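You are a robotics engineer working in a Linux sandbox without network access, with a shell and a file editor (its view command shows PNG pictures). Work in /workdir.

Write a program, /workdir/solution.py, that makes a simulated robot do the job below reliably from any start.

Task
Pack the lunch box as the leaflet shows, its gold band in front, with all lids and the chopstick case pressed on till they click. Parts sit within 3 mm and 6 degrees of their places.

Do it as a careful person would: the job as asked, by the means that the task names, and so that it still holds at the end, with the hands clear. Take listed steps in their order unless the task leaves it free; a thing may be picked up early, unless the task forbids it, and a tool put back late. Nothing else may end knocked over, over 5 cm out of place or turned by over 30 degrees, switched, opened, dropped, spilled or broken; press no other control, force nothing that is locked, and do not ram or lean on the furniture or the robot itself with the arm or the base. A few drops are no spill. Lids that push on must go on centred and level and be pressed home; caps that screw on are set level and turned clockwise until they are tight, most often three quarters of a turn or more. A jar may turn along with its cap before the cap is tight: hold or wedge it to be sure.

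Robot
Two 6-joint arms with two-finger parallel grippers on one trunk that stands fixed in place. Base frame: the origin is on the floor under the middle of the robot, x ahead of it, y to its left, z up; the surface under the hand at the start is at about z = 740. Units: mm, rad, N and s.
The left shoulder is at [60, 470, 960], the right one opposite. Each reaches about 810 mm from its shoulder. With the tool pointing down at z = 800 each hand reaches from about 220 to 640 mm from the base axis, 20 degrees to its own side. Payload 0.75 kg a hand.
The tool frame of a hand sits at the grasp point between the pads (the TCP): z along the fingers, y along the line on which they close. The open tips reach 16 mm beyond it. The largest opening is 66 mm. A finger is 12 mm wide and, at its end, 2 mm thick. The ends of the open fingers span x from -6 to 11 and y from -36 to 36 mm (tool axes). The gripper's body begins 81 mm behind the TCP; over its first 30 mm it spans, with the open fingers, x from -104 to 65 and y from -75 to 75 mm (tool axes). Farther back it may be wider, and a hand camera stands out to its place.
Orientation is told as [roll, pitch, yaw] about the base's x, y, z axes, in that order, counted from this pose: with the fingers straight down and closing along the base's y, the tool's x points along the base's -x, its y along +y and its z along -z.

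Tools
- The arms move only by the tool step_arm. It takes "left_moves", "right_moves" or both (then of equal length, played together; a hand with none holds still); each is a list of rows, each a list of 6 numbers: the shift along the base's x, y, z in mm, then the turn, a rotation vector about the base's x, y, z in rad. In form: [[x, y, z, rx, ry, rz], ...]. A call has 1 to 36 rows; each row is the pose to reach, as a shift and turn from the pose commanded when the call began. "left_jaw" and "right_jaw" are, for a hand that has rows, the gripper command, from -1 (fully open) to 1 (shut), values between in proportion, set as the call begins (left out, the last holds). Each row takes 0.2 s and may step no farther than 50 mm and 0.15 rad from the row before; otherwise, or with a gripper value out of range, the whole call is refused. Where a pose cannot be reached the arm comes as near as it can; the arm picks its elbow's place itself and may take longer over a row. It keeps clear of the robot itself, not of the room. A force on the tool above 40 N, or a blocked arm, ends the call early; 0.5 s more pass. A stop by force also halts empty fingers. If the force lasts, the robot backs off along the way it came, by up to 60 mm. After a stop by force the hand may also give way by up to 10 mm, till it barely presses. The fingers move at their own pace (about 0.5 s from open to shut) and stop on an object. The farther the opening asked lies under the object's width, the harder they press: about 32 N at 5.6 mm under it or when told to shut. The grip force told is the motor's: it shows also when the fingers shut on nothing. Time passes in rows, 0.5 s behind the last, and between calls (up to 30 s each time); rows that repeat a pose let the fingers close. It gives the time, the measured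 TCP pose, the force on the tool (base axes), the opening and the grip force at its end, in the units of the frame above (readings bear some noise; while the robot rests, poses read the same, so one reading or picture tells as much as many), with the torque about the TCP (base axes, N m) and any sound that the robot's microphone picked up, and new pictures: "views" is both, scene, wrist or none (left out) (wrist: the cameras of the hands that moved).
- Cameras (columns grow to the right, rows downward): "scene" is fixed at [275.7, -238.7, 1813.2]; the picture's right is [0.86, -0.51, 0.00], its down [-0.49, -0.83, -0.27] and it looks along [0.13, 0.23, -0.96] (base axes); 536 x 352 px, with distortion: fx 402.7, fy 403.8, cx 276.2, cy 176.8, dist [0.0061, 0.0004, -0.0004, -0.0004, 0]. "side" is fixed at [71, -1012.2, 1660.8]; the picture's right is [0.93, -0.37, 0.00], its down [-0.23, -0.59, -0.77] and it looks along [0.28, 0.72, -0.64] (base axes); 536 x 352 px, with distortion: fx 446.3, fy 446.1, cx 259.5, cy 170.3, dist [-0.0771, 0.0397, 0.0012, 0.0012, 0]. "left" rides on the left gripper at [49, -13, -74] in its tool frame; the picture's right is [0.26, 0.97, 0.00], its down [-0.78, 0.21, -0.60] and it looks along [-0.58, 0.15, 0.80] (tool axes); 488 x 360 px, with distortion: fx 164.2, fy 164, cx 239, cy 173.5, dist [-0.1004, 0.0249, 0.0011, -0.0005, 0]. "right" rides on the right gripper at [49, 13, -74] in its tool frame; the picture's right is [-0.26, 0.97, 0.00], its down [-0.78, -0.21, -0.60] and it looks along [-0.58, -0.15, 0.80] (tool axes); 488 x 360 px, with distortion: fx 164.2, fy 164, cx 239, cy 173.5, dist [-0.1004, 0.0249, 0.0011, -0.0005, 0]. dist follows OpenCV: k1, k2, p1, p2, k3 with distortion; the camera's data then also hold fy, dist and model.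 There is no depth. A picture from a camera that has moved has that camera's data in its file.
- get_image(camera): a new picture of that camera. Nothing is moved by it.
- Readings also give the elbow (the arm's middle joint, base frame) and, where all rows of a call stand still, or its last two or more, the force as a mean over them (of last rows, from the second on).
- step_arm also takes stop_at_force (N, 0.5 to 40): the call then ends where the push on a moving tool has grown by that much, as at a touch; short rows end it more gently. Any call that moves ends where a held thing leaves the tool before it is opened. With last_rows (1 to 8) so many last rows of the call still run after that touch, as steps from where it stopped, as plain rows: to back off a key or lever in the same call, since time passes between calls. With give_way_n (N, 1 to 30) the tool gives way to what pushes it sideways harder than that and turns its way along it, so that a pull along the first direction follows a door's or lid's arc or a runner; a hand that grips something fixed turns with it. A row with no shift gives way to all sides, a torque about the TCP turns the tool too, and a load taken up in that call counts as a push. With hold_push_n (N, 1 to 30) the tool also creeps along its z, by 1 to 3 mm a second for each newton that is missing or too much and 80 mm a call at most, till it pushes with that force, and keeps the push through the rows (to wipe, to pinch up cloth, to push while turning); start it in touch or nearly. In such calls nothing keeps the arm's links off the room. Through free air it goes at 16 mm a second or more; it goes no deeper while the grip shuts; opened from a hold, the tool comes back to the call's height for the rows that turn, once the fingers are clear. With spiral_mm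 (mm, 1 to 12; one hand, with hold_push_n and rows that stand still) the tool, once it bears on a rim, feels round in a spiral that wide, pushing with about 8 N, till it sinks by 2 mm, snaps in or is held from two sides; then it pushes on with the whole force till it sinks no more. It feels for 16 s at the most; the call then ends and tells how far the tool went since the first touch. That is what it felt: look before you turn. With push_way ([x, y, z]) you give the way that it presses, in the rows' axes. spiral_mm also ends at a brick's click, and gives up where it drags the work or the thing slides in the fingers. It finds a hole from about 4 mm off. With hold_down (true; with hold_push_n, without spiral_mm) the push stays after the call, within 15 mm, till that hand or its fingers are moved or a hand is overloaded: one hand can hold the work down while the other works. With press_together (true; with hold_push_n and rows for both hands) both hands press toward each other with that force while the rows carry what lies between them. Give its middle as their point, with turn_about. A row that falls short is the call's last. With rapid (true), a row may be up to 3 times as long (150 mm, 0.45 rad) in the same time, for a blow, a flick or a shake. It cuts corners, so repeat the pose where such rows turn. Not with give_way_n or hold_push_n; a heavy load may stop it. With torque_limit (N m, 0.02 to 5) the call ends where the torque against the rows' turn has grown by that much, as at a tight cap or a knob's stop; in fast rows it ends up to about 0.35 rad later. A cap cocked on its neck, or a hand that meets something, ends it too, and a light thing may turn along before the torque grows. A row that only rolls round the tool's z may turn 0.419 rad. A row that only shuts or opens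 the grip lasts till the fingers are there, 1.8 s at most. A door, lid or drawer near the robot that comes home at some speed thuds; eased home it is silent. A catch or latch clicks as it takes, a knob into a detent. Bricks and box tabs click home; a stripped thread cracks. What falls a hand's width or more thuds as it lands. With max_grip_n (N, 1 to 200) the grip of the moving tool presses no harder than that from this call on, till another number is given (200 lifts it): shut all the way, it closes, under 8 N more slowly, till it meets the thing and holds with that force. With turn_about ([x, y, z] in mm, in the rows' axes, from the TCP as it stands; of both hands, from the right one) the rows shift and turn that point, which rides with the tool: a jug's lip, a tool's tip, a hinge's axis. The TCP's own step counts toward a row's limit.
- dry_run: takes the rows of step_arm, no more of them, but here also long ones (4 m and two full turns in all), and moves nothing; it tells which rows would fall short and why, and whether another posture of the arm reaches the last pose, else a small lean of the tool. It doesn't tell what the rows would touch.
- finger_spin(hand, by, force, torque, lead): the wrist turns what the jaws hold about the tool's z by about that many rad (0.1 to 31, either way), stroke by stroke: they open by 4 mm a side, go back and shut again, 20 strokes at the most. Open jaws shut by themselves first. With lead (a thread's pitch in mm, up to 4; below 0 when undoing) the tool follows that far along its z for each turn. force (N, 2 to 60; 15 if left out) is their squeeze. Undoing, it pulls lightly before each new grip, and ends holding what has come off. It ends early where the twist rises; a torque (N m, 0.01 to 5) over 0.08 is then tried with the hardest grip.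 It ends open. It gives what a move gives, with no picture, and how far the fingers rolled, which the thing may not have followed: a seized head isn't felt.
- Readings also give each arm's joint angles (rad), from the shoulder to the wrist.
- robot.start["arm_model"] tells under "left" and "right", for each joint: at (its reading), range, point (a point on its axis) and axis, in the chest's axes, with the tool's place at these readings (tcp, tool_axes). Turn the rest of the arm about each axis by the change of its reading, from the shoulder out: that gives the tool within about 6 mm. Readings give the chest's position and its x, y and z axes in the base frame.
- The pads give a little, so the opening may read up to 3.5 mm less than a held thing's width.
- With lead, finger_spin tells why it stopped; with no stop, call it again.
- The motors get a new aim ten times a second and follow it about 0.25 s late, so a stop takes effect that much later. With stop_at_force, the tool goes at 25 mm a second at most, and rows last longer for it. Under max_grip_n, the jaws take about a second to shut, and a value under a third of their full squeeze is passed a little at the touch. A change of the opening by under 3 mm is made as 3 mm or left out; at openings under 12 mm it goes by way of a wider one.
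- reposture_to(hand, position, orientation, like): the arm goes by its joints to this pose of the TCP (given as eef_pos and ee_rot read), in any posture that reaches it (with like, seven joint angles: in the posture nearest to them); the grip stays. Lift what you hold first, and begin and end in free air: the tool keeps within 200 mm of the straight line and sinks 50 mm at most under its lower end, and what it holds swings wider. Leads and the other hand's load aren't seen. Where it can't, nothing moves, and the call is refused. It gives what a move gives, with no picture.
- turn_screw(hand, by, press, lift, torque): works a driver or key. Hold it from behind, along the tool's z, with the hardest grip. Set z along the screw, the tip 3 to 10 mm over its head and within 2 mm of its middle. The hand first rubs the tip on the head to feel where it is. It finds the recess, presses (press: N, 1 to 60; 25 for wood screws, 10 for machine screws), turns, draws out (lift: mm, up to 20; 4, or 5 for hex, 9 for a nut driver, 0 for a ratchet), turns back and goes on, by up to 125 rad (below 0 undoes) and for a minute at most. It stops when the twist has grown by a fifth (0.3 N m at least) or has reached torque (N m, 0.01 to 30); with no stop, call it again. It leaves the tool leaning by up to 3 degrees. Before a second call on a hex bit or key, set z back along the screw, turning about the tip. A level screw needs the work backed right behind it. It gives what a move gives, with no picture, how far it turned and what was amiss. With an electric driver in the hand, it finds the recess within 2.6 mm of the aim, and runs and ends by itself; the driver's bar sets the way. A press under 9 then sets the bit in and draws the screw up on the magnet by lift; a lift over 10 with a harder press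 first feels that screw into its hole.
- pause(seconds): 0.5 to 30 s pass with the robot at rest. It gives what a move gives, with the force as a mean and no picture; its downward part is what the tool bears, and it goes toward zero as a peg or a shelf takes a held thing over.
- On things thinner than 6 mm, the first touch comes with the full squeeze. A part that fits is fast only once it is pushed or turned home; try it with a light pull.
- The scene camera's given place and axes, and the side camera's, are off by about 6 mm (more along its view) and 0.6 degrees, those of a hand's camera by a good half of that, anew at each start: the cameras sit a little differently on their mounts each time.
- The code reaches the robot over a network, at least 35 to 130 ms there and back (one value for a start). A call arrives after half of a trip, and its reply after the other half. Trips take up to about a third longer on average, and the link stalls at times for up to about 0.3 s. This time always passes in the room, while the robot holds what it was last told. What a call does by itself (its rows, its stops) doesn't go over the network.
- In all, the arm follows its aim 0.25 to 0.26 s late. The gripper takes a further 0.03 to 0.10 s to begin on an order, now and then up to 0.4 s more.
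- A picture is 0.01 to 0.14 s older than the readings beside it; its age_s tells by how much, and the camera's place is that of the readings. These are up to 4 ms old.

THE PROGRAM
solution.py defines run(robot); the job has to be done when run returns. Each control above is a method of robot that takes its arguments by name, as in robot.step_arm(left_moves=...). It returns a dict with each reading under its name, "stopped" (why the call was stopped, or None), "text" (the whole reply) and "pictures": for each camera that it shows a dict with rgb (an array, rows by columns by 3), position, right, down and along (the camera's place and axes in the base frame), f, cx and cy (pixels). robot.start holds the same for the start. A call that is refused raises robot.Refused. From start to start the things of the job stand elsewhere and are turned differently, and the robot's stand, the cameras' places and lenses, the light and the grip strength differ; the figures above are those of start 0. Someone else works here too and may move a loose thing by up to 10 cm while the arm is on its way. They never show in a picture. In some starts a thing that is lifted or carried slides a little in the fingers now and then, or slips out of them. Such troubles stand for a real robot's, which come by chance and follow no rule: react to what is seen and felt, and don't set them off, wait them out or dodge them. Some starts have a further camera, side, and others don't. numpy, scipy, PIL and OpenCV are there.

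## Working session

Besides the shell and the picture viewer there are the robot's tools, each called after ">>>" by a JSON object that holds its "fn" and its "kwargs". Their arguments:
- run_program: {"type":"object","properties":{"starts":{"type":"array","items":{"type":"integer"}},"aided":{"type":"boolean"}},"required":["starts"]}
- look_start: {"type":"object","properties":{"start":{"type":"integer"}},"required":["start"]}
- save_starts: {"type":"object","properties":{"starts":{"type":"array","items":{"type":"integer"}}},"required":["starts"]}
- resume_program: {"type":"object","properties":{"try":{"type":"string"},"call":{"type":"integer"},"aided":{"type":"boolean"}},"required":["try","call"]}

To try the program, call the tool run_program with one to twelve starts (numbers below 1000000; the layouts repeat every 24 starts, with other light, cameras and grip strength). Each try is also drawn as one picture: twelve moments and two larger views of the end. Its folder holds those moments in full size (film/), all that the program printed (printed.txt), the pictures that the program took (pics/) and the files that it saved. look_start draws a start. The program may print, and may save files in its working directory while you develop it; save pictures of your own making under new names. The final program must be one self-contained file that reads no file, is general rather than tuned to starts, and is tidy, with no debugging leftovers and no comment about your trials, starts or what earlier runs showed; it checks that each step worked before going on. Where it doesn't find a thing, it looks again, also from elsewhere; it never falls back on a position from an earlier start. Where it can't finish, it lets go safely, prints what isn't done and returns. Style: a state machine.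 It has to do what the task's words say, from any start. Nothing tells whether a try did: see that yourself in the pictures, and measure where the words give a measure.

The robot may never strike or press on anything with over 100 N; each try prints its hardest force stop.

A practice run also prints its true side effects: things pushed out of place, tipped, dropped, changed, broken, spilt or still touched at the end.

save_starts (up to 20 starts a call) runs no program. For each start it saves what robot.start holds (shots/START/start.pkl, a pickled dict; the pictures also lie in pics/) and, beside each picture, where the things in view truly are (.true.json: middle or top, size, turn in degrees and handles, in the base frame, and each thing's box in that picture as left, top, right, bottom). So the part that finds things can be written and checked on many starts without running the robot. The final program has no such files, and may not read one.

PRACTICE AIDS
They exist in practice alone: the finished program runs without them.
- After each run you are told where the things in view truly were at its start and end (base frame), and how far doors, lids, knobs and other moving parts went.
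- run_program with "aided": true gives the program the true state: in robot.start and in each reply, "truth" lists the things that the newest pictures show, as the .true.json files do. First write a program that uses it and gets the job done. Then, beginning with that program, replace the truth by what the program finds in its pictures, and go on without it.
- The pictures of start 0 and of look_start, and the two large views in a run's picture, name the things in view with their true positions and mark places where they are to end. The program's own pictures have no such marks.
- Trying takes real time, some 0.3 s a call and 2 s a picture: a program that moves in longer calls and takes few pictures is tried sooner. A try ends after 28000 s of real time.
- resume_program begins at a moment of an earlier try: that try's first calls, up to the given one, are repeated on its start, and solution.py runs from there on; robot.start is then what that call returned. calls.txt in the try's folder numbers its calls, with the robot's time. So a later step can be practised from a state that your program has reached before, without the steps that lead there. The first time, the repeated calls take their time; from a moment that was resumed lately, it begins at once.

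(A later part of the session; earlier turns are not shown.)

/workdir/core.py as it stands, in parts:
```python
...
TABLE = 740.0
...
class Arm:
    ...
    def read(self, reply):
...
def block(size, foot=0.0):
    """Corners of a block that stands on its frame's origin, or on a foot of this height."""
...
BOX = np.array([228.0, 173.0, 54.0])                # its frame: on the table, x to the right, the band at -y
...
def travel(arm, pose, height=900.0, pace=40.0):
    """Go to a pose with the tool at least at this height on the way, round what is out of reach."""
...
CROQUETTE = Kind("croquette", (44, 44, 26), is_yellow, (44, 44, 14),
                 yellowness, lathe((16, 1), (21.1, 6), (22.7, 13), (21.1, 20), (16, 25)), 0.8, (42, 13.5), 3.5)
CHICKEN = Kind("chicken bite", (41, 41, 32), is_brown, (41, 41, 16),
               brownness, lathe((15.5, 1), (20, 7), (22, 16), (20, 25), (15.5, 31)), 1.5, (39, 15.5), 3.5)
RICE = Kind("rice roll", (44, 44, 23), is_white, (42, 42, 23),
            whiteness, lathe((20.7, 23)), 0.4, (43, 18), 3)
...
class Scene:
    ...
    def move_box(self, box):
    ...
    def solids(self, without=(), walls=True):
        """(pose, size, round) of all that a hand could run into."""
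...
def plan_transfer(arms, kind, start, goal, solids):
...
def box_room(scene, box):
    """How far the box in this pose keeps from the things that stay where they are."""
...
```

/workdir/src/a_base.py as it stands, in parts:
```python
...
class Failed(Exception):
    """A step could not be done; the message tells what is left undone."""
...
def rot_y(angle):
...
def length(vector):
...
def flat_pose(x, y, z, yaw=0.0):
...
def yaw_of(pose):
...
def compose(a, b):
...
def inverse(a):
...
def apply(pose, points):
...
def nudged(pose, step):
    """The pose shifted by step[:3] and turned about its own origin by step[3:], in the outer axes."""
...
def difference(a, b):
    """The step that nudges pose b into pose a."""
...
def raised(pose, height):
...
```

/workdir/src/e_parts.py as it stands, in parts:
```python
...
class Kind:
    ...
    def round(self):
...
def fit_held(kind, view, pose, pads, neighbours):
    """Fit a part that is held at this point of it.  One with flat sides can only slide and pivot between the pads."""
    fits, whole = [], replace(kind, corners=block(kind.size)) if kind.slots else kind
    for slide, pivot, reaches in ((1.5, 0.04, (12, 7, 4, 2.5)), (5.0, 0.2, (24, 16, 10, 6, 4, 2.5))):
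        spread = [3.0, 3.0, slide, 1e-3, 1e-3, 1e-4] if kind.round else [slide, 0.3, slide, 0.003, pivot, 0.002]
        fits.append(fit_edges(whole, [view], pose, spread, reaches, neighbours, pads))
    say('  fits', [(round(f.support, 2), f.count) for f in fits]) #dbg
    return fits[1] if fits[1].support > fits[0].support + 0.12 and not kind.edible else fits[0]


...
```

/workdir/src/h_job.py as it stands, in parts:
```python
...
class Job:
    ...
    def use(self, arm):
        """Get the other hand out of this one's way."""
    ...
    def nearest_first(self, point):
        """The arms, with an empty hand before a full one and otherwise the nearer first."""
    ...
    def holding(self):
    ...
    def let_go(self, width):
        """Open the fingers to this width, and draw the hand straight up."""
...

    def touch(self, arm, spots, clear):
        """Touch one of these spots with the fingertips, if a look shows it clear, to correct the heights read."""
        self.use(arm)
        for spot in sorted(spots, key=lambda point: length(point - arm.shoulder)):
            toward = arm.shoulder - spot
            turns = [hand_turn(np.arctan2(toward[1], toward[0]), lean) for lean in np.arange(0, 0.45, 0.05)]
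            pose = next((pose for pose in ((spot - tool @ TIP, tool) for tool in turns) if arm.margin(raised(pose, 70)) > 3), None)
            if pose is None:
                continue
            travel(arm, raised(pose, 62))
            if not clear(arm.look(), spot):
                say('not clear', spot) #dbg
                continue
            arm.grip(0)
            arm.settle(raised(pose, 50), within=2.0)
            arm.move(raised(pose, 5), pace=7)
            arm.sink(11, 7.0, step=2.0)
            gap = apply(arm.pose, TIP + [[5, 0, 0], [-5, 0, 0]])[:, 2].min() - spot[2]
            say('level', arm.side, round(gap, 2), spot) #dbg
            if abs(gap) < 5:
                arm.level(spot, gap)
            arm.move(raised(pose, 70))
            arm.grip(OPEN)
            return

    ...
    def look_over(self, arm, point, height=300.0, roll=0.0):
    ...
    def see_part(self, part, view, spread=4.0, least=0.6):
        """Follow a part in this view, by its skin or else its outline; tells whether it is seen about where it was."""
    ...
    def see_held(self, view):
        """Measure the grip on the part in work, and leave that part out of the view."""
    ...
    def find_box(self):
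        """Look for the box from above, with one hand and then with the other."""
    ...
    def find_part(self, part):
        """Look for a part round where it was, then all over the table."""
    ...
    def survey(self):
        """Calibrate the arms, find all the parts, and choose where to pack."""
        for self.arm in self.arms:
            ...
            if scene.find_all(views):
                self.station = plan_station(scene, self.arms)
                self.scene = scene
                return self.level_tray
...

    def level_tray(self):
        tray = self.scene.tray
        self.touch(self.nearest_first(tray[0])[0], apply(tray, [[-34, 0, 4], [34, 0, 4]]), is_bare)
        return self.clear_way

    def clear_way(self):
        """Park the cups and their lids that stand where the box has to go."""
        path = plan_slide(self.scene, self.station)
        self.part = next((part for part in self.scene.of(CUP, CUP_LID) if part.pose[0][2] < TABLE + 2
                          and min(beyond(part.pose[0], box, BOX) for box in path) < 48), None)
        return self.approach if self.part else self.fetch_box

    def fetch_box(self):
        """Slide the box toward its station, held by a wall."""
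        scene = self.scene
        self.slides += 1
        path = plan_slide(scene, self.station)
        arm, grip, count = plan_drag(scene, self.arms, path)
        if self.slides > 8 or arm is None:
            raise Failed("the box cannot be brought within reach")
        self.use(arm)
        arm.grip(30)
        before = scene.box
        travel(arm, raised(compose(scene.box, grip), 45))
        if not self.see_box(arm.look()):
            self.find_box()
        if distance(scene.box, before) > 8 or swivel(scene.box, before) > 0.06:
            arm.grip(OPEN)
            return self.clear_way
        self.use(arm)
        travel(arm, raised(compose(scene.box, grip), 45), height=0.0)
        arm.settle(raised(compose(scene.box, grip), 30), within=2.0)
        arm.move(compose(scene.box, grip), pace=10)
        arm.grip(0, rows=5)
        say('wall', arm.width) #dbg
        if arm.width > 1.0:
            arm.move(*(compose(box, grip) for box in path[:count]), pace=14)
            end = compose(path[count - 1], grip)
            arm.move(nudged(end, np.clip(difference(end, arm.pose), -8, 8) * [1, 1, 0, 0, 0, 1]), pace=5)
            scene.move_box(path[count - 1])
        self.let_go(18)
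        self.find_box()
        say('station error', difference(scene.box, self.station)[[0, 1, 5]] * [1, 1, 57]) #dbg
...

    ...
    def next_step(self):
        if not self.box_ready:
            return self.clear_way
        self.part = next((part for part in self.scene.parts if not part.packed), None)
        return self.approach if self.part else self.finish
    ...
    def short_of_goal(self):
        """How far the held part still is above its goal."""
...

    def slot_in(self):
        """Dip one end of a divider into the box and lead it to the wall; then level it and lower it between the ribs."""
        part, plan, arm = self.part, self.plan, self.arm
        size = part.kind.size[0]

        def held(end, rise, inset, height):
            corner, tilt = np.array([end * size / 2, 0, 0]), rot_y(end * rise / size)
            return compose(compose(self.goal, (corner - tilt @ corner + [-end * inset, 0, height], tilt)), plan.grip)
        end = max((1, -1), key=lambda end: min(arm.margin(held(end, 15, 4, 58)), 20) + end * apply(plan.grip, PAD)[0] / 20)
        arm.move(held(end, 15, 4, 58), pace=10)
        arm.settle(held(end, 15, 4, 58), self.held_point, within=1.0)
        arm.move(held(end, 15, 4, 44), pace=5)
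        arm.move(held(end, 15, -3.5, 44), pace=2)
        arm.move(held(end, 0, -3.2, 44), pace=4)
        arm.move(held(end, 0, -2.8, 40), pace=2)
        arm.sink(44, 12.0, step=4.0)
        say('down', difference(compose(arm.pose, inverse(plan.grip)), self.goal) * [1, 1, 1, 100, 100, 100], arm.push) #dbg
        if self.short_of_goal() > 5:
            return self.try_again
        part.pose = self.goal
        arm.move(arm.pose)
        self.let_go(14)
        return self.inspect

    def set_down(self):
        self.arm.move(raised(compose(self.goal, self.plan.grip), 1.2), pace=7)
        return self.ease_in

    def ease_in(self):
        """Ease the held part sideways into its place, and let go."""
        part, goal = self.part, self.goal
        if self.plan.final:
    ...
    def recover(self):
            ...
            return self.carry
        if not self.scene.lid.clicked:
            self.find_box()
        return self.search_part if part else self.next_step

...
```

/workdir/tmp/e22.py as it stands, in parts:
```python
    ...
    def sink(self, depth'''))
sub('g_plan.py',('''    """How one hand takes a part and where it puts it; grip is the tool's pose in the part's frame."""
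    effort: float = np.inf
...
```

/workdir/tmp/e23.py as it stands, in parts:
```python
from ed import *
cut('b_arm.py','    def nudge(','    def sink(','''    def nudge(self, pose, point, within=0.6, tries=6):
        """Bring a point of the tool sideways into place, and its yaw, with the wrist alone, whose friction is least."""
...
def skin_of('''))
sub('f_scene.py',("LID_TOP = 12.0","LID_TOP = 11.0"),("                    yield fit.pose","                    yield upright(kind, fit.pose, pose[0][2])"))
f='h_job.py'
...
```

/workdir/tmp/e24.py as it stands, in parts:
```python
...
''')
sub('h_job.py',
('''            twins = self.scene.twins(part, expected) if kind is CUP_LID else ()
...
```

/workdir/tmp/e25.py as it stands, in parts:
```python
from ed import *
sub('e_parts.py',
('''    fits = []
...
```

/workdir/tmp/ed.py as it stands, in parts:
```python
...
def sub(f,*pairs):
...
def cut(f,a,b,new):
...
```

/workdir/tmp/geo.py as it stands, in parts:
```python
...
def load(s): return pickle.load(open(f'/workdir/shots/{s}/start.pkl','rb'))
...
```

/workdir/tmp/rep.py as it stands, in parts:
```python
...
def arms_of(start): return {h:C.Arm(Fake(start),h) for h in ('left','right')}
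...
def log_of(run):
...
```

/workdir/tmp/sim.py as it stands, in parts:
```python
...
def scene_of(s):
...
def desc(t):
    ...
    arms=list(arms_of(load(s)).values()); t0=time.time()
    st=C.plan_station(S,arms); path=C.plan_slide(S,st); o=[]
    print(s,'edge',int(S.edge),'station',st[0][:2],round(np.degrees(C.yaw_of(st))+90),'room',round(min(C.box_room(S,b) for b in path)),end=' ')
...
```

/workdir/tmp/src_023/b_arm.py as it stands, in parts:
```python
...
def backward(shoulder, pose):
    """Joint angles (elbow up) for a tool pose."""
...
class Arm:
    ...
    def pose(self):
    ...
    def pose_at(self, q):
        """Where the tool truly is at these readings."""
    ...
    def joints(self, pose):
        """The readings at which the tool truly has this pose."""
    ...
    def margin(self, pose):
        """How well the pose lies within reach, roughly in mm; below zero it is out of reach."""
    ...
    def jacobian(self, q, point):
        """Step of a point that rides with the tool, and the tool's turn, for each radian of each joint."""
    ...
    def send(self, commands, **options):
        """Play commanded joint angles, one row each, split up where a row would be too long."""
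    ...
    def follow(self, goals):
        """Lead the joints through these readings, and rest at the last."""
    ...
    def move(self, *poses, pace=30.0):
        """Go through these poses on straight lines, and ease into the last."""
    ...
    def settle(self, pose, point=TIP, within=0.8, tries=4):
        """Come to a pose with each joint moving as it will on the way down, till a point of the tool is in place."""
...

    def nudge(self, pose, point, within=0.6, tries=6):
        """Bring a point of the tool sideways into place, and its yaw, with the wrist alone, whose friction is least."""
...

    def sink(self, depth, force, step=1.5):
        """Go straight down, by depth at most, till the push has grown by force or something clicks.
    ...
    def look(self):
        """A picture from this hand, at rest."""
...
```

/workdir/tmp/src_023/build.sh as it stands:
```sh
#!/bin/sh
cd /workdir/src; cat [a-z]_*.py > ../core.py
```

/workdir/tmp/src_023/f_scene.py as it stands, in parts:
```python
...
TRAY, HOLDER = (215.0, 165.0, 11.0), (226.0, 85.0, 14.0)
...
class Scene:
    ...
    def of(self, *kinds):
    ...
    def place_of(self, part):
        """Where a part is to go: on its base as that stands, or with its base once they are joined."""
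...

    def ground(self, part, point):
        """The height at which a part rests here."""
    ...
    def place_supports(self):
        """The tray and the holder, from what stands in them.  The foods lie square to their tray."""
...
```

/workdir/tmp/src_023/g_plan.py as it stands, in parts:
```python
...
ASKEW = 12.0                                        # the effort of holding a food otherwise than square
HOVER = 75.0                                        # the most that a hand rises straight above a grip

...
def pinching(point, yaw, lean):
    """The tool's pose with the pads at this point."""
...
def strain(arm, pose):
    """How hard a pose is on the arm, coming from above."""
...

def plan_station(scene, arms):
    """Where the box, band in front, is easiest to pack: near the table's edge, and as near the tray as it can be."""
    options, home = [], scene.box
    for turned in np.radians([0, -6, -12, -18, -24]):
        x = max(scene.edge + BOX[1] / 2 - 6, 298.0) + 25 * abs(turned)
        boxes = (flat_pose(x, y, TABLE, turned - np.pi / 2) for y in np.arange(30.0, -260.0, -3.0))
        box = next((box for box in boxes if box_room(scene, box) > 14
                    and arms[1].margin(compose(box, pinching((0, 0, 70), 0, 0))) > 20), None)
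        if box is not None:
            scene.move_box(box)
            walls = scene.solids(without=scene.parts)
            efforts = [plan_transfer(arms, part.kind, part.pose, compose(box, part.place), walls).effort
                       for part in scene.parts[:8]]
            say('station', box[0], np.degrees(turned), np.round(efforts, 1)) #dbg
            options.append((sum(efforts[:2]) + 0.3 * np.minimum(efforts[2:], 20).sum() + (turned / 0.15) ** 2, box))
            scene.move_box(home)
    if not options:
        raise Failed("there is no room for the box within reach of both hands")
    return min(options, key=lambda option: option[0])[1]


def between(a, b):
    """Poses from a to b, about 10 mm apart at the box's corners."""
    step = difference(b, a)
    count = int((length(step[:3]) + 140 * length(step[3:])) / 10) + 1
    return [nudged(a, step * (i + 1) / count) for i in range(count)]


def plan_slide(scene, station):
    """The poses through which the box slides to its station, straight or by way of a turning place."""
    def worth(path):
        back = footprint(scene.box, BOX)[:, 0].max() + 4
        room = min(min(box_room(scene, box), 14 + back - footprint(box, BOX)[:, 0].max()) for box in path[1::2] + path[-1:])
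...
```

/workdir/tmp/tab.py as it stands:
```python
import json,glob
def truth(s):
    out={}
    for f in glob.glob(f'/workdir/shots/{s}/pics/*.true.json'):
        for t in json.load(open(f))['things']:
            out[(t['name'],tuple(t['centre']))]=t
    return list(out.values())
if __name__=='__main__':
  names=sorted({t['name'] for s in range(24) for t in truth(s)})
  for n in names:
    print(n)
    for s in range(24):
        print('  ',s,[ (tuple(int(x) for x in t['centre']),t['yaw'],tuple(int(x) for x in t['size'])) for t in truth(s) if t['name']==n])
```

View /workdir/tmp/a.png

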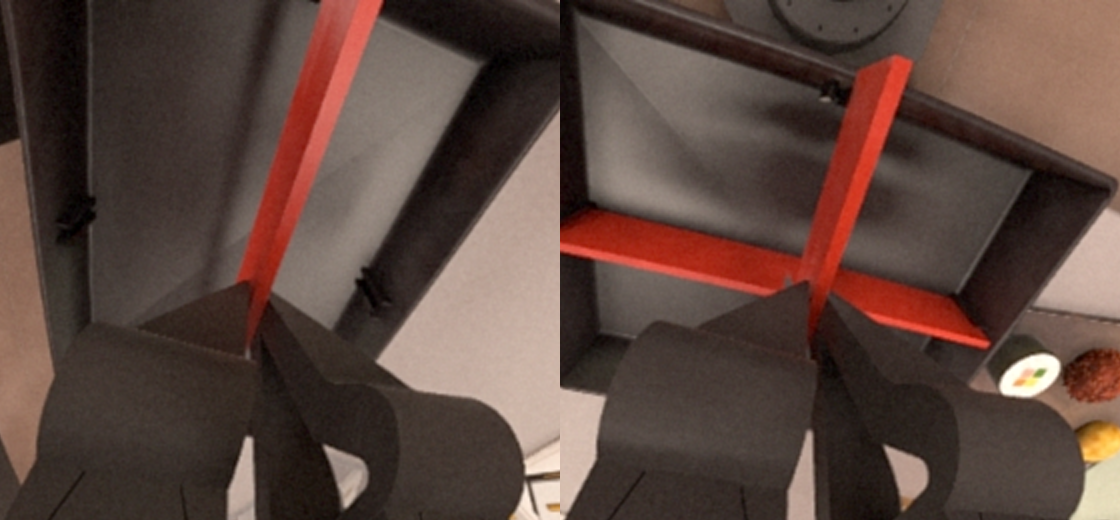

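```bash
cd /workdir/tmp; cat > e26.py <<'E'
from ed import *
sub('e_parts.py',
('replace(kind, corners=block(kind.size)) if kind.slots else kind','replace(kind, corners=block(kind.size) * [1, 0.82, 1]) if kind.slots else kind'))
cut('b_arm.py','    def nudge(','    def sink(','''    def wrist_step(self, point, shift):
        """The step of the wrist's joints that shifts a point of the tool by (x, y) and turns it by a yaw."""
        return np.r_[0, 0, 0, np.linalg.solve(self.jacobian(self.q, point)[[0, 1, 5], 3:], shift)]

    def nudge(self, pose, point, within=0.6, tries=6, lever=30.0):
        """Bring the tool sideways into place with the wrist alone, whose friction is least.

        What counts is a point of the tool, and what lies as far from it as lever.
        """
        for _ in range(tries):
            error = np.r_[apply(pose, point) - apply(self.pose, point), difference(pose, self.pose)[3:]][[0, 1, 5]]
            say('  nudge', error * [1, 1, 100], self.push) #dbg
            if max(length(error[:2]), lever * abs(error[2])) < within:
                break
            step = self.wrist_step(point, 0.7 * error)
            step /= max(1.0, abs(step[:5]).max() / 0.015)
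            self.aim = self.aim + step
            self.send([backward(self.shoulder, self.command) + step] * 2)

    def rock_down(self, depth, point, sway):
        """Go down by depth while the wrist sways a point of the tool to and fro by this vector."""
        start, step = self.pose_at(self.aim), self.wrist_step(point, np.r_[sway[:2], 0])
        self.follow([self.joints(raised(start, -depth * i / 32)) + step * np.sin(i * np.pi / 4) for i in range(1, 33)])

''')
cut('h_job.py','    def slot_in(','    def set_down(','''    def slot_in(self):
        """Dip one end of a divider into the box and lead it to the wall; then level it and rock it in between the ribs."""
        part, plan, arm, goal = self.part, self.plan, self.arm, self.goal
        size, grip = part.kind.size[0], plan.grip

        def held(end, rise, inset, height):
            corner, tilt = np.array([end * size / 2, 0, 0]), rot_y(end * rise / size)
            return compose(compose(goal, (corner - tilt @ corner + [-end * inset, 0, height], tilt)), grip)
        nearer = np.sign(apply(inverse(goal), arm.shoulder)[0])
        end = max((nearer, -nearer), key=lambda end: min(arm.margin(held(end, 20, 4, 43)), 5))
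        corner = apply(inverse(grip), [end * size / 2, 0, 0])
        arm.move(held(end, 20, 4, 58), pace=10)
        arm.settle(held(end, 20, 4, 58), corner, within=1.0)
        arm.move(held(end, 20, 4, 43), pace=5)
        arm.nudge(held(end, 20, -3.5, 43), corner, within=1.0, tries=3)
        arm.move(held(end, 0, -3.0, 45), pace=4)
        arm.nudge(held(end, 0, -2.0, 45), self.held_point, within=1.0, tries=3, lever=size / 2)
        arm.rock_down(self.short_of_goal() - 29, self.held_point, 3 * goal[1][:, 1])
        self.see_held(arm.look())
        if length(difference(plan.grip, grip)[3:]) > 0.05 or not self.holding():
            return self.recover
        arm.sink(self.short_of_goal() + 3, 8.0, step=4.0)
        say('down', difference(compose(arm.pose, inverse(plan.grip)), self.goal) * [1, 1, 1, 100, 100, 100], arm.push) #dbg
        if self.short_of_goal() > 6:
            return self.try_again
        part.pose = goal
        arm.move(arm.pose)
        self.let_go(14)
        return self.inspect

''')
E
python e26.py; cd ..; sh src/build.sh; cd tmp; cat > st2.py <<'E'
from sim import *
import itertools
for s in [int(a) for a in sys.argv[1:]]:
    S=scene_of(s); arms=list(arms_of(load(s)).values())
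    print(s,'edge',int(S.edge),'tray',S.tray[0][:2],round(np.degrees(C.yaw_of(S.tray))),'holder',S.holder[0][:2],'box',S.box[0][:2],round(np.degrees(C.yaw_of(S.box))))
    home=S.box; tray=S.tray
    for shift in (0,35):
      S.tray=(tray[0]+[0,shift,0],tray[1])
      for turned in np.radians([12,0,-12,-24,-40,-60,-90] if not shift else [0,-12,-24]):
        x=max(S.edge+C.BOX[1]/2-6,298.)+25*abs(turned)
        boxes=(C.flat_pose(x,y,740,turned-np.pi/2) for y in np.arange(30.,-260,-3))
        box=next((b for b in boxes if C.box_room(S,b)>14),None)
        if box is None: continue
        S.move_box(box); walls=S.solids(without=S.parts)
        print('  shift',shift,round(np.degrees(turned)),box[0][:2].round(),[desc(C.plan_transfer(arms,p.kind,(p.pose[0]+[0,shift*p.kind.edible,0],p.pose[1]),C.compose(box,p.place),walls)) for p in S.parts[:8]])
        S.move_box(home)
E
python st2.py 5 6 12 18 22
```

```text
5 edge 228 tray [348.7 112.7] -91 holder [556. 156.] box [ 448. -130.] -90
  shift 0 12 [ 314. -144.] ['l5/15s50', 'NONE', 'l16/15', 'l7/5', 'r10/15', 'r16/30', 'r4/0', 'l4/0']
  shift 0 0 [ 308. -126.] ['l5/15s35', 'NONE', 'l15/15', 'l7/5', 'r10/15', 'r16/30', 'r3/0', 'l2/0']
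  shift 0 -60 [ 335. -147.] ['NONE', 'l5/15s50', 'NONE', 'NONE', 'r13/15', 'NONE', 'r2/0', 'r5/10']
  shift 0 -90 [348. -99.] ['l11/25s65', 'l4/10s40', 'NONE', 'NONE', 'r11/15', 'r16/30', 'r2/0', 'r5/10']
  shift 35 0 [308. -90.] ['l4/10s35', 'l6/15s40', 'l8/10', 'l4/0', 'r16/25', 'r24/35t4', 'l2/0', 'l2/0']
  shift 35 -12 [ 314. -102.] ['l4/10s35', 'l5/10s50', 'l14/15', 'l7/5', 'r17/25', 'NONE', 'l3/0', 'l2/0']
6 edge 330 tray [437.3 178.7] -82 holder [629.5 165.5] box [590. -92.] -95
  shift 0 12 [416. -69.] ['l41/15s80t16', 'NONE', 'l14/15', 'l7/5', 'NONE', 'NONE', 'l4/10', 'l2/0']
  shift 0 0 [411. -69.] ['l41/15s80t16', 'l12/20s50t4', 'NONE', 'l8/10', 'NONE', 'NONE', 'l4/10', 'l2/0']
  shift 0 -12 [416. -84.] ['l42/15s80t16', 'l11/20s50t4', 'NONE', 'NONE', 'NONE', 'NONE', 'l5/10', 'l3/0']
  shift 0 -24 [421. -93.] ['l51/30s80t16', 'l10/20s50t4', 'NONE', 'NONE', 'NONE', 'NONE', 'l11/20', 'l5/10']
  shift 0 -40 [428. -93.] ['NONE', 'l10/20s50t4', 'NONE', 'NONE', 'NONE', 'NONE', 'l15/14', 'NONE']
  shift 0 -60 [437. -72.] ['NONE', 'l10/15s50t4', 'NONE', 'NONE', 'NONE', 'NONE', 'l15/14', 'NONE']
  shift 0 -90 [450. -42.] ['l42/15s80t16', 'l10/15s50t4', 'NONE', 'NONE', 'l22/30', 'NONE', 'l12/20', 'NONE']
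  shift 35 0 [411. -36.] ['l41/15s80t16', 'l10/15s50t4', 'l11/10', 'l5/0', 'NONE', 'NONE', 'l2/0', 'l2/0']
  shift 35 -12 [416. -48.] ['l42/15s80t16', 'l10/15s50t4', 'NONE', 'l11/10', 'NONE', 'NONE', 'l3/0', 'l2/0']
  shift 35 -24 [421. -57.] ['l43/15s80t16', 'l10/15s50t4', 'NONE', 'NONE', 'NONE', 'NONE', 'l4/5', 'l2/0']
12 edge 316 tray [427.3 170.7] -83 holder [645.  179.5] box [514. -86.] -90
  shift 0 12 [402. -78.] ['l28/20s80t12', 'NONE', 'l13/15', 'l7/5', 'NONE', 'NONE', 'l4/10', 'l2/0']
  shift 0 0 [396. -78.] ['l28/20s80t12', 'l11/25s50', 'NONE', 'l8/10', 'NONE', 'NONE', 'l4/10', 'l2/0']
  shift 0 -12 [402. -90.] ['l28/20s80t12', 'l10/25s50', 'NONE', 'NONE', 'NONE', 'NONE', 'l5/10', 'l2/0']
  shift 0 -24 [ 407. -105.] ['l34/35s65t12', 'l9/25s50', 'NONE', 'NONE', 'NONE', 'NONE', 'l11/20', 'l5/10']
  shift 0 -40 [ 414. -102.] ['NONE', 'l8/15s50t4', 'NONE', 'NONE', 'NONE', 'NONE', 'l15/14', 'NONE']
  shift 0 -60 [423. -81.] ['NONE', 'l8/15s50t4', 'NONE', 'NONE', 'NONE', 'NONE', 'l15/14', 'NONE']
  shift 0 -90 [436. -48.] ['l28/20s80t12', 'l8/15s50t4', 'NONE', 'NONE', 'l22/30', 'NONE', 'l11/20', 'NONE']
  shift 35 0 [396. -42.] ['l28/20s80t12', 'l8/15s40t4', 'l10/10', 'l5/0', 'NONE', 'NONE', 'l2/0', 'l2/0']
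  shift 35 -12 [402. -57.] ['l28/20s80t12', 'l8/15s50t4', 'l20/14', 'l10/10', 'NONE', 'NONE', 'l2/0', 'l2/0']
  shift 35 -24 [407. -69.] ['l29/20s80t12', 'l8/15s50t4', 'NONE', 'NONE', 'NONE', 'NONE', 'l4/5', 'l2/0']
18 edge 320 tray [455.3 126.7] -88 holder [643.  127.5] box [ 531. -136.] -93
  shift 0 12 [ 406. -126.] ['l33/30s80t12', 'NONE', 'NONE', 'l26/14', 'NONE', 'NONE', 'l10/20', 'l5/10']
  shift 0 0 [ 400. -114.] ['l33/30s80t12', 'NONE', 'NONE', 'NONE', 'NONE', 'NONE', 'l8/15', 'l5/10']
  shift 0 -12 [ 406. -123.] ['l33/30s80t12', 'l17/35s50', 'NONE', 'NONE', 'NONE', 'NONE', 'r10/20', 'l5/10']
  shift 0 -24 [ 411. -141.] ['NONE', 'l15/35s40', 'NONE', 'NONE', 'NONE', 'NONE', 'r10/20', 'l15/25']
  shift 0 -40 [ 418. -141.] ['NONE', 'l12/25s50t4', 'NONE', 'NONE', 'NONE', 'NONE', 'r10/20', 'r50/25t16']
  shift 0 -60 [ 427. -129.] ['NONE', 'l11/25s50t4', 'NONE', 'NONE', 'NONE', 'NONE', 'r10/20', 'r51/25t16']
  shift 0 -90 [440. -84.] ['l35/35s65t12', 'l11/25s50t4', 'NONE', 'NONE', 'NONE', 'NONE', 'r11/20', 'r51/25t16']
  shift 35 0 [400. -78.] ['l33/30s80t12', 'l13/25s50t4', 'NONE', 'l8/10', 'NONE', 'NONE', 'l4/10', 'l3/0']
  shift 35 -12 [406. -87.] ['l33/30s80t12', 'l11/25s50t4', 'NONE', 'NONE', 'NONE', 'NONE', 'l5/10', 'l3/0']
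  shift 35 -24 [ 411. -105.] ['l36/35s65t12', 'l11/25s50t4', 'NONE', 'NONE', 'NONE', 'NONE', 'l11/20', 'l5/10']
22 edge 319 tray [424.8 158.2] -83 holder [607.  135.5] box [ 562. -126.] -94
  shift 0 12 [406. -90.] ['l8/20s65', 'NONE', 'NONE', 'l8/10', 'NONE', 'NONE', 'l5/10', 'l2/0']
  shift 0 0 [400. -90.] ['l8/20s65', 'l14/35s40', 'NONE', 'l10/10', 'NONE', 'NONE', 'l5/10', 'l2/0']
  shift 0 -12 [ 406. -105.] ['l10/20s80', 'l10/25s50', 'NONE', 'NONE', 'NONE', 'NONE', 'l8/15', 'l4/5']
  shift 0 -24 [ 411. -114.] ['l22/35s80', 'l8/25s50', 'NONE', 'NONE', 'NONE', 'NONE', 'r13/20t4', 'l6/10']
  shift 0 -40 [ 418. -114.] ['NONE', 'l6/20s50', 'NONE', 'NONE', 'NONE', 'NONE', 'r13/20t4', 'NONE']
  shift 0 -60 [427. -93.] ['NONE', 'l5/15s50', 'NONE', 'NONE', 'NONE', 'NONE', 'r13/20t4', 'NONE']
  shift 0 -90 [440. -60.] ['l10/20s80', 'l5/15s50', 'NONE', 'NONE', 'NONE', 'NONE', 'r14/20t4', 'NONE']
  shift 35 0 [400. -54.] ['l8/20s65', 'l6/15s40', 'l13/15', 'l7/0', 'NONE', 'NONE', 'l2/0', 'l2/0']
  shift 35 -12 [406. -69.] ['l9/20s65', 'l5/15s50', 'NONE', 'l28/14', 'NONE', 'NONE', 'l4/5', 'l2/0']
  shift 35 -24 [411. -81.] ['l11/25s65', 'l5/15s50', 'NONE', 'NONE', 'NONE', 'NONE', 'l5/10', 'l3/0']
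```

```bash
cd /workdir/tmp; ls ../shots/5/pics; python - <<'E'
from rep import *
from tab import truth
print([t for t in truth(5) if 'tray' in t['name']])
L,X=log_of('023_start17')
print([i for i in range(85,125) if L[i][0]=='get_image'],[i for i in range(406,445) if L[i][0]=='get_image'])
E
python v.py 023_start17 2 409 412; python - <<'E'
import cv2,numpy as np
a=cv2.imread('/workdir/tmp/a.png'); b=cv2.imread('/workdir/shots/5/pics/000_scene.png'); b=cv2.resize(b,None,fx=a.shape[1]/b.shape[1],fy=a.shape[1]/b.shape[1],interpolation=cv2.INTER_CUBIC)
cv2.imwrite('/workdir/tmp/a.png',np.vstack([b,a[:720]]))
E
```

```text
000_left.json
000_left.png
000_left.true.json
000_right.json
000_right.png
000_right.true.json
000_scene.json
000_scene.png
000_scene.true.json
000_side.json
000_side.png
000_side.true.json
[{'name': 'steel food tray', 'centre': [349.0, 113.0, 745.0], 'size': [215.0, 165.0, 11.0], 'yaw': -92.0, 'tilt': 0, 'foot_top_z': [740.0, 751.0], 'box': [206, 81, 308, 166]}]
[86, 89, 93, 106, 109, 112] [406, 409, 412, 415, 428, 432, 442]
```

View /workdir/tmp/a.png

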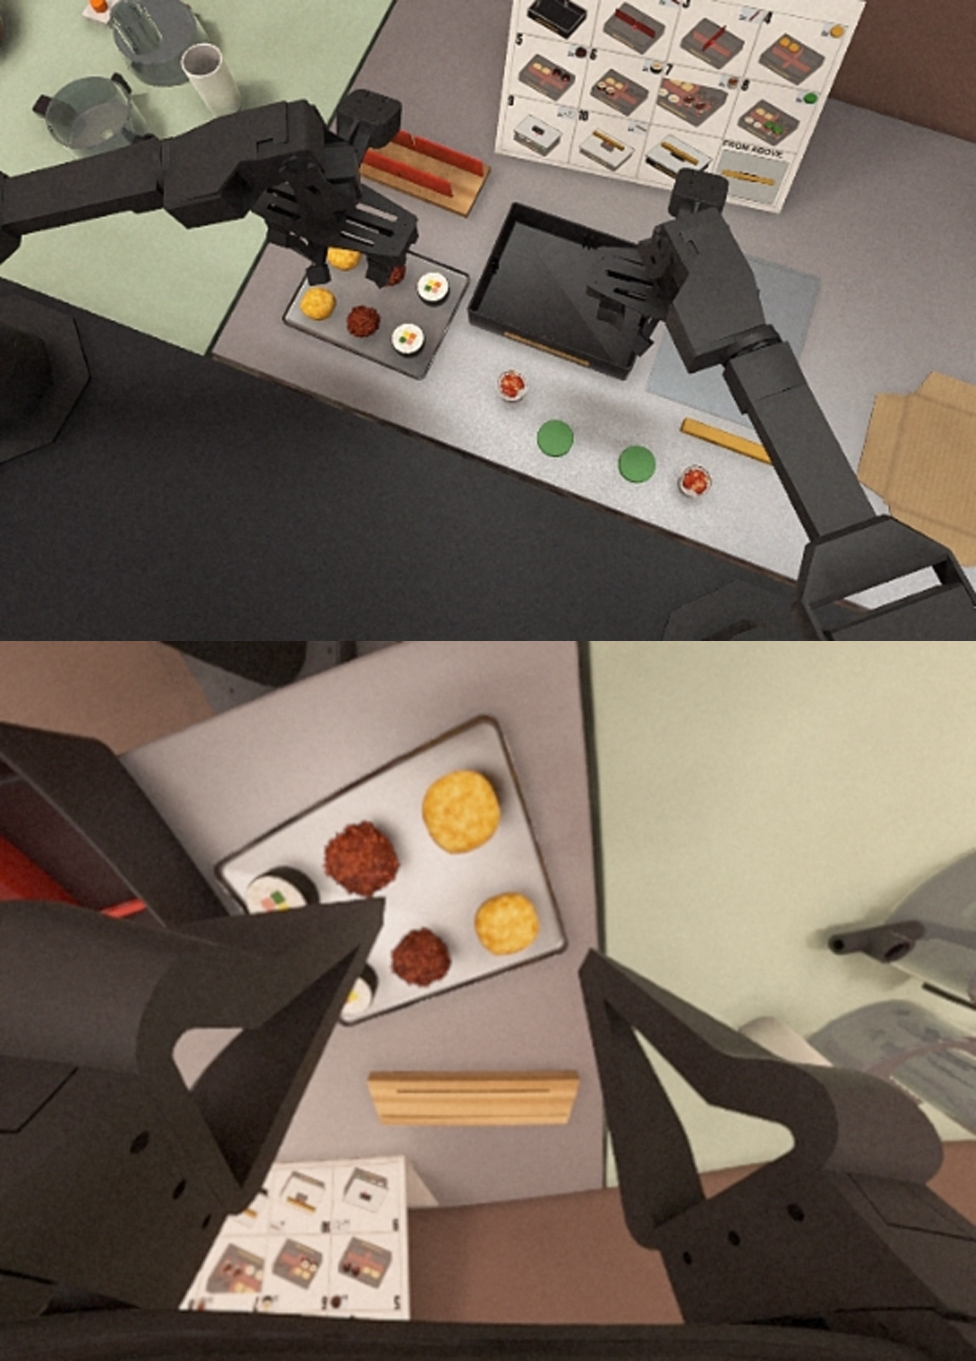

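```bash
cd /workdir/tmp; cat > e27.py <<'E'
from ed import *
cut('g_plan.py','def plan_station(','def between(','''def plan_station(scene, arms):
    """The effort and the pose in which the box, band in front, is easiest to pack.

    That is near the table's edge, and as near the tray as it can be; it is to do even if the box falls a little short.
    """
    options, home = [(np.inf, None)], scene.box
    for turned in np.radians([0, -6, -12, -18, -24]):
        x = max(scene.edge + BOX[1] / 2 - 6, 298.0) + 25 * abs(turned)
        boxes = (flat_pose(x, y, TABLE, turned - np.pi / 2) for y in np.arange(30.0, -260.0, -3.0))
        box = next((box for box in boxes if box_room(scene, box) > 14
                    and arms[1].margin(compose(box, pinching((0, 0, 70), 0, 0))) > 20), None)
        if box is not None:
            scene.move_box((box[0] + [3, -5, 0], box[1]))
            walls = scene.solids(without=scene.parts)
            efforts = [plan_transfer(arms, part.kind, part.pose, scene.place_of(part), walls).effort
                       for part in scene.parts[:8]]
            say('station', box[0], np.degrees(turned), np.round(efforts, 1)) #dbg
            options.append((sum(efforts[:2]) + 0.3 * np.minimum(efforts[2:], 20).sum() + (turned / 0.15) ** 2, box))
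            scene.move_box(home)
    return min(options, key=lambda option: option[0])


def tray_is_in_the_way(scene, arms):
    """Whether the box would be much easier to pack with the tray drawn aside."""
    effort = plan_station(scene, arms)[0]
    scene.slide_tray(TRAY_SHIFT)
    easier = plan_station(scene, arms)[0] + 15 < effort
    scene.slide_tray(-TRAY_SHIFT)
    return easier


''')
sub('g_plan.py',
('''HOVER = 75.0 ''','''TRAY_SHIFT = 34.0                                   # how far the tray may be drawn aside
HOVER = 75.0 '''))
sub('f_scene.py',
('''    def ground(self''','''    def slide_tray(self, way):
        """Note that the tray and its foods have gone this far along it, toward the end with the croquettes."""
        shift = -way * self.tray[1][:, 0]
        self.tray = self.tray[0] + shift, self.tray[1]
        for part in self.of(CROQUETTE, CHICKEN, RICE):
            part.pose = part.pose[0] + shift, part.pose[1]

    def ground(self'''))
sub('h_job.py',
('''                self.station = plan_station(scene, self.arms)
''',''),
('''is_bare)
        return self.clear_way
''','''is_bare)
        return self.shift_tray if tray_is_in_the_way(self.scene, self.arms) else self.choose_station

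    def shift_tray(self):
        """Draw the tray a little aside by its rim, and find its foods again."""
        scene = self.scene
        arm = self.nearest_first(scene.tray[0])[0]
        grip = min((pinching((1.5 - TRAY[0] / 2, 0, 10), yaw, 0) for yaw in (np.pi / 2, -np.pi / 2)),
                   key=lambda grip: strain(arm, compose(scene.tray, grip)))
        self.use(arm)
        arm.grip(24)
        travel(arm, raised(compose(scene.tray, grip), 45))
        if self.drag(grip, [scene.tray, compose(scene.tray, flat_pose(-TRAY_SHIFT, 0, 0))]):
            scene.slide_tray(TRAY_SHIFT)
        view = self.look_over(arm, scene.tray[0], 280.0)
        for part in scene.of(CROQUETTE, CHICKEN, RICE):
            if not self.see_part(part, view):
                self.find_part(part)
        scene.place_supports()
        return self.choose_station

    def choose_station(self):
        self.station = plan_station(self.scene, self.arms)[1]
        if self.station is None:
            raise Failed("there is no room for the box within reach of both hands")
        return self.clear_way
'''),
('''        """Calibrate the arms, find all the parts, and choose where to pack."""''','''        """Calibrate the arms, and find all the parts."""'''),
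('''        arm.settle(raised(compose(scene.box, grip), 30), within=2.0)
        arm.move(compose(scene.box, grip), pace=10)
        arm.grip(0, rows=5)
        say('wall', arm.width) #dbg
        if arm.width > 1.0:
            arm.move(*(compose(box, grip) for box in path[:count]), pace=14)
            end = compose(path[count - 1], grip)
            arm.move(nudged(end, np.clip(difference(end, arm.pose), -8, 8) * [1, 1, 0, 0, 0, 1]), pace=5)
            scene.move_box(path[count - 1])
        self.let_go(18)
''','''        if self.drag(grip, [scene.box] + path[:count]):
            scene.move_box(path[count - 1])
'''),
('''    def touch(self''','''    def drag(self, grip, path):
        """Pinch a wall from above, slide its owner through these poses and let go; tells whether there was a wall."""
        arm, tools = self.arm, [compose(pose, grip) for pose in path]
        arm.settle(raised(tools[0], 30), within=2.0)
        arm.move(tools[0], pace=10)
        arm.grip(0, rows=5)
        held = arm.width > 0.7
        say('wall', arm.width) #dbg
        if held:
            arm.move(*tools[1:], pace=14)
            arm.move(nudged(tools[-1], np.clip(difference(tools[-1], arm.pose), -8, 8) * [1, 1, 0, 0, 0, 1]), pace=5)
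        self.let_go(18)
        return held

    def touch(self'''),
('''        if not self.scene.lid.clicked:
            self.find_box()
''','''        if not self.scene.lid.clicked:
            self.find_box()
'''),
('''        if not self.box_ready:
            return self.clear_way
        self.part = next(''','''        if not self.box_ready:
            return self.clear_way if self.station else self.choose_station
        self.part = next('''))
s=open('/workdir/tmp/sim.py').read().replace("st=C.plan_station(S,arms);","sh=C.tray_is_in_the_way(S,arms); S.slide_tray(sh*C.TRAY_SHIFT); st=C.plan_station(S,arms)[1];").replace("print(s,'edge'","print(s,'SHIFT'*int(sh),'edge'")
open('/workdir/tmp/sim.py','w').write(s)
E
python e27.py; cd ..; sh src/build.sh; cd tmp; (python sim.py 0 1 2 3 4 5 6 7 8 9 10 11 > s1.txt &  python sim.py 12 13 14 15 16 17 18 19 20 21 22 23 > s2.txt; wait); cat s1.txt s2.txt | cut -c1-250; grep -h "^\[.*gripped 0\|wall " ../runs/02*/dbg.txt | head
```

```text
0  edge 318 station [398.5 -12. ] 0 room 29 r4/15 r2/10 r3/0 r3/0 | drag r22/22[ 28 -84] | l6/10s20t4 l3/5s20 l7/5 l4/0 l2/0> r3/0 l14/20 l1/0 l1/0 r1/0 r0/0 r4/5 r7/5 r2/5 NONE 31s
1  edge 321 station [401.5 -42. ] 0 room 17 r2/10 r1/0 r2/0 r2/0 | drag r17/17[-28 -84] | l7/15s35t4 l4/10s40 l11/10 l5/0 l2/0> r3/0 l2/0> r3/0 l2/0 l2/0 r1/0 r1/0 r4/0 r7/0 r3/5 NONE 36s
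2  edge 234 station [317.1 -78. ] -6 room 16 r2/0 r2/0 | drag r21/21[28 84] | l3/10s35 l3/10s30 l8/10 l5/0 l2/0> r2/0 l2/0> r2/0 l2/0 l2/0 r7/20 r1/0 r4/0 r6/0 r1/0 NONE 31s
3  edge 199 station [298.  30.] 0 room 15 r5/20 r2/10 r2/0 r3/0 | drag l21/21[-28  84] | l1/0s20 l1/0s20 l5/0 l4/0 l4/5 l2/0 l2/0 l2/0 r1/0 r1/0 r4/5 r6/0 r1/5 NONE 16s
4  edge 271 station [351.5  12. ] 0 room 14 r2/10 r2/0 | drag r17/17[-28 -84] | l5/5s20t4 l2/0s20 l4/0 l4/0 l10/15 l4/5 l1/0 l1/0 r0/0 r1/0 r4/0 r7/0 r1/5 NONE 26s
5 SHIFT edge 228 station [308.5 -93. ] 0 room 17 r0/0 r3/0 | drag r15/15[28 84] | l4/10s35 l6/15s50 l8/10 l5/0 l2/0> r3/0 l2/0> r3/0 l2/0 l2/0 r1/0 r1/5 r4/0 r6/0 r0/0 NONE 26s
6  edge 330 station [410.8 -69. ] 0 room 14 r3/15 r1/5 r2/0 | drag r20/20[ 28 -84] | l41/15s80t16 l12/20s50t4 l4/0> r8/0 l8/10 l2/0> r3/0 l2/0> r3/0 l4/10 l2/0 r0/0 r0/0 r4/0 r6/0 r1/0 NONE 48s
7  edge 225 station [306.2 -24. ] 0 room 16 r1/0 r1/5 r3/0 r2/0 | drag r17/17[28 84] | l1/0s20 l1/0s20 l5/0 l4/0 l12/20 l4/10 l2/0 l2/0 r1/0 r1/0 r4/0 r6/0 r1/0 NONE 15s
8  edge 255 station [335.9  12. ] 0 room 16 r1/5 r3/15 r2/0 r2/0 | drag r22/22[-28 -84] | l4/5s20t4 l2/0s20 l4/0 l4/0 l8/15 l4/5 l2/0 l1/0 r1/0 r1/0 r4/0 r6/0 r1/5 NONE 28s
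9  edge 205 station [298.  30.] 0 room 16 r2/0 r2/0 | drag l16/16[-28  84] | l1/0s20 l1/0s20 l5/0 l4/0 l4/5 l2/0 l2/0 l2/0 l8/20 r2/5 r4/0 r6/0 r1/5 NONE 14s
10  edge 221 station [301.5 -87. ] 0 room 15 r1/0 r1/0 r3/0 r2/0 | drag r13/13[28 84] | l4/10s35 l5/10s40 l8/10 l4/0 l2/0> r3/0 l16/20 l2/0 l2/0 r1/0 r1/0 r4/0 r6/0 r1/0 NONE 35s
11  edge 315 station [395.5  -9. ] 0 room 21 r1/0 r3/15 r2/0 r3/0 | drag r18/18[-28 -84] | l5/15s35 l2/5s20 l7/5 l4/0 l2/0> r3/0 l11/15 l1/0 l1/0 r1/0 r0/0 r4/5 r7/5 r2/5 NONE 34s
12  edge 316 station [396.5 -78. ] 0 room 16 r1/0 r2/0 r2/0 | drag r12/12[-28 -84] | l28/20s80t12 l11/25s50 l4/0> r6/0 l8/10 l2/0> r3/0 l2/0> r3/0 l4/10 l2/0 r0/0 r0/0 r4/0 r6/0 r1/0 NONE 45s
13  edge 198 station [298.  30.] 0 room 16 r3/15 r1/5 r2/0 r3/0 | drag l20/20[-28  84] | l1/0s20 l1/0s20 l5/0 l4/0 l4/5 l2/0 l3/0 l2/0 r1/0 r1/0 r4/5 r6/0 r1/5 NONE 12s
14  edge 196 station [298.  30.] 0 room 17 r4/15 r4/5 r3/0 r3/0 | drag l15/15[-28  84] | l1/0s20 l1/0s20 l4/0 l4/0 l4/5 l2/0 l2/0 l2/0 r1/0 r1/0 r4/5 r6/0 r1/5 NONE 13s
15  edge 219 station [299.5 -78. ] 0 room 16 r1/0 r3/0 r3/0 | drag r15/15[28 84] | l2/5s20 l3/10s20 l7/5 l4/0 l2/0> r3/0 l14/20 l2/0 l2/0 r2/5 r1/0 r4/0 r6/0 r1/0 NONE 26s
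16  edge 211 station [298. -84.] 0 room 15 r2/0 r2/0 | drag r15/15[28 84] | l2/5s20 l4/10s30 l8/5 l4/0 r16/25 l14/20 l2/0 l2/0 r11/25 r2/5 r4/0 r6/0 r1/0 NONE 27s
17  edge 278 station [358.5   0. ] 0 room 17 r0/0 r2/10 r2/0 | drag r33/33[-28 -84] | l20/5s20t12 l3/0s20 l4/0 l4/0 l14/25 l5/10 l1/0 l1/0 r0/0 r0/0 r4/0 r6/0 r1/5 NONE 44s
18 SHIFT edge 320 station [400.5 -78. ] 0 room 14 r0/0 r2/0 | drag r16/16[-28 -84] | l33/30s80t12 l13/25s50t4 l4/0> r6/0 l8/10 l2/0> r3/0 l2/0> r3/0 l4/10 l3/0 r0/0 r0/0 r4/0 r6/0 r1/0 NONE 48s
19  edge 299 station [379.5 -30. ] 0 room 17 r1/5 r1/5 r2/0 r2/0 | drag r21/21[-28 -84] | l15/25s80t4 l4/10s30 l8/5 l5/0 l2/0> r3/0 l15/20 l2/0 l2/0 r0/0 r0/0 r4/0 r6/0 r1/0 NONE 52s
20  edge 241 station [321.9 -39. ] 0 room 16 r1/0 r0/0 r2/0 | drag r14/14[28 84] | l1/5s20 l2/0s20 l5/0 l4/0 l15/25 l7/15 l2/0 l2/0 r1/0 r1/0 r4/0 r6/0 r1/0 NONE 19s
21  edge 198 station [300.6 -90. ] -6 room 14 r0/0 r1/5 r2/0 r2/0 | drag r18/18[28 84] | l2/10s20 l4/10s40 l9/10 l5/0 r16/25 l2/0> r3/0 l3/0 l2/0 r1/0 r2/0 r4/0 r6/0 r1/0 NONE 31s
22  edge 319 station [403. -96.] -6 room 16 r0/0 r1/5 r2/0 r2/0 | drag r17/17[-28 -84] | l9/20s65 l11/30s50 l5/0> r5/0 l5/0> r9/10 l2/0> r3/0 l2/0> r3/0 l6/10 l3/0 r1/0 r1/0 r4/0 r6/0 r1/0 NONE 47s
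23  edge 330 station [410.8 -24. ] 0 room 13 r3/15 r1/5 r2/0 r2/0 | drag l46/46[-55  84] | l5/15s50 l3/10s30 l9/10 l5/0 l2/0> r3/0 l2/0> r4/0 l2/0 l2/0 r1/0 r0/0 r4/5 r7/5 r1/5 NONE 31s
[274 511s] wall 3.5
[219 416s] wall 3.6
[262 497s] wall 3.5
[176 332s] wall 3.5
[262 486s] wall 3.5
[215 406s] wall 3.5
[182 347s] wall 3.5
```

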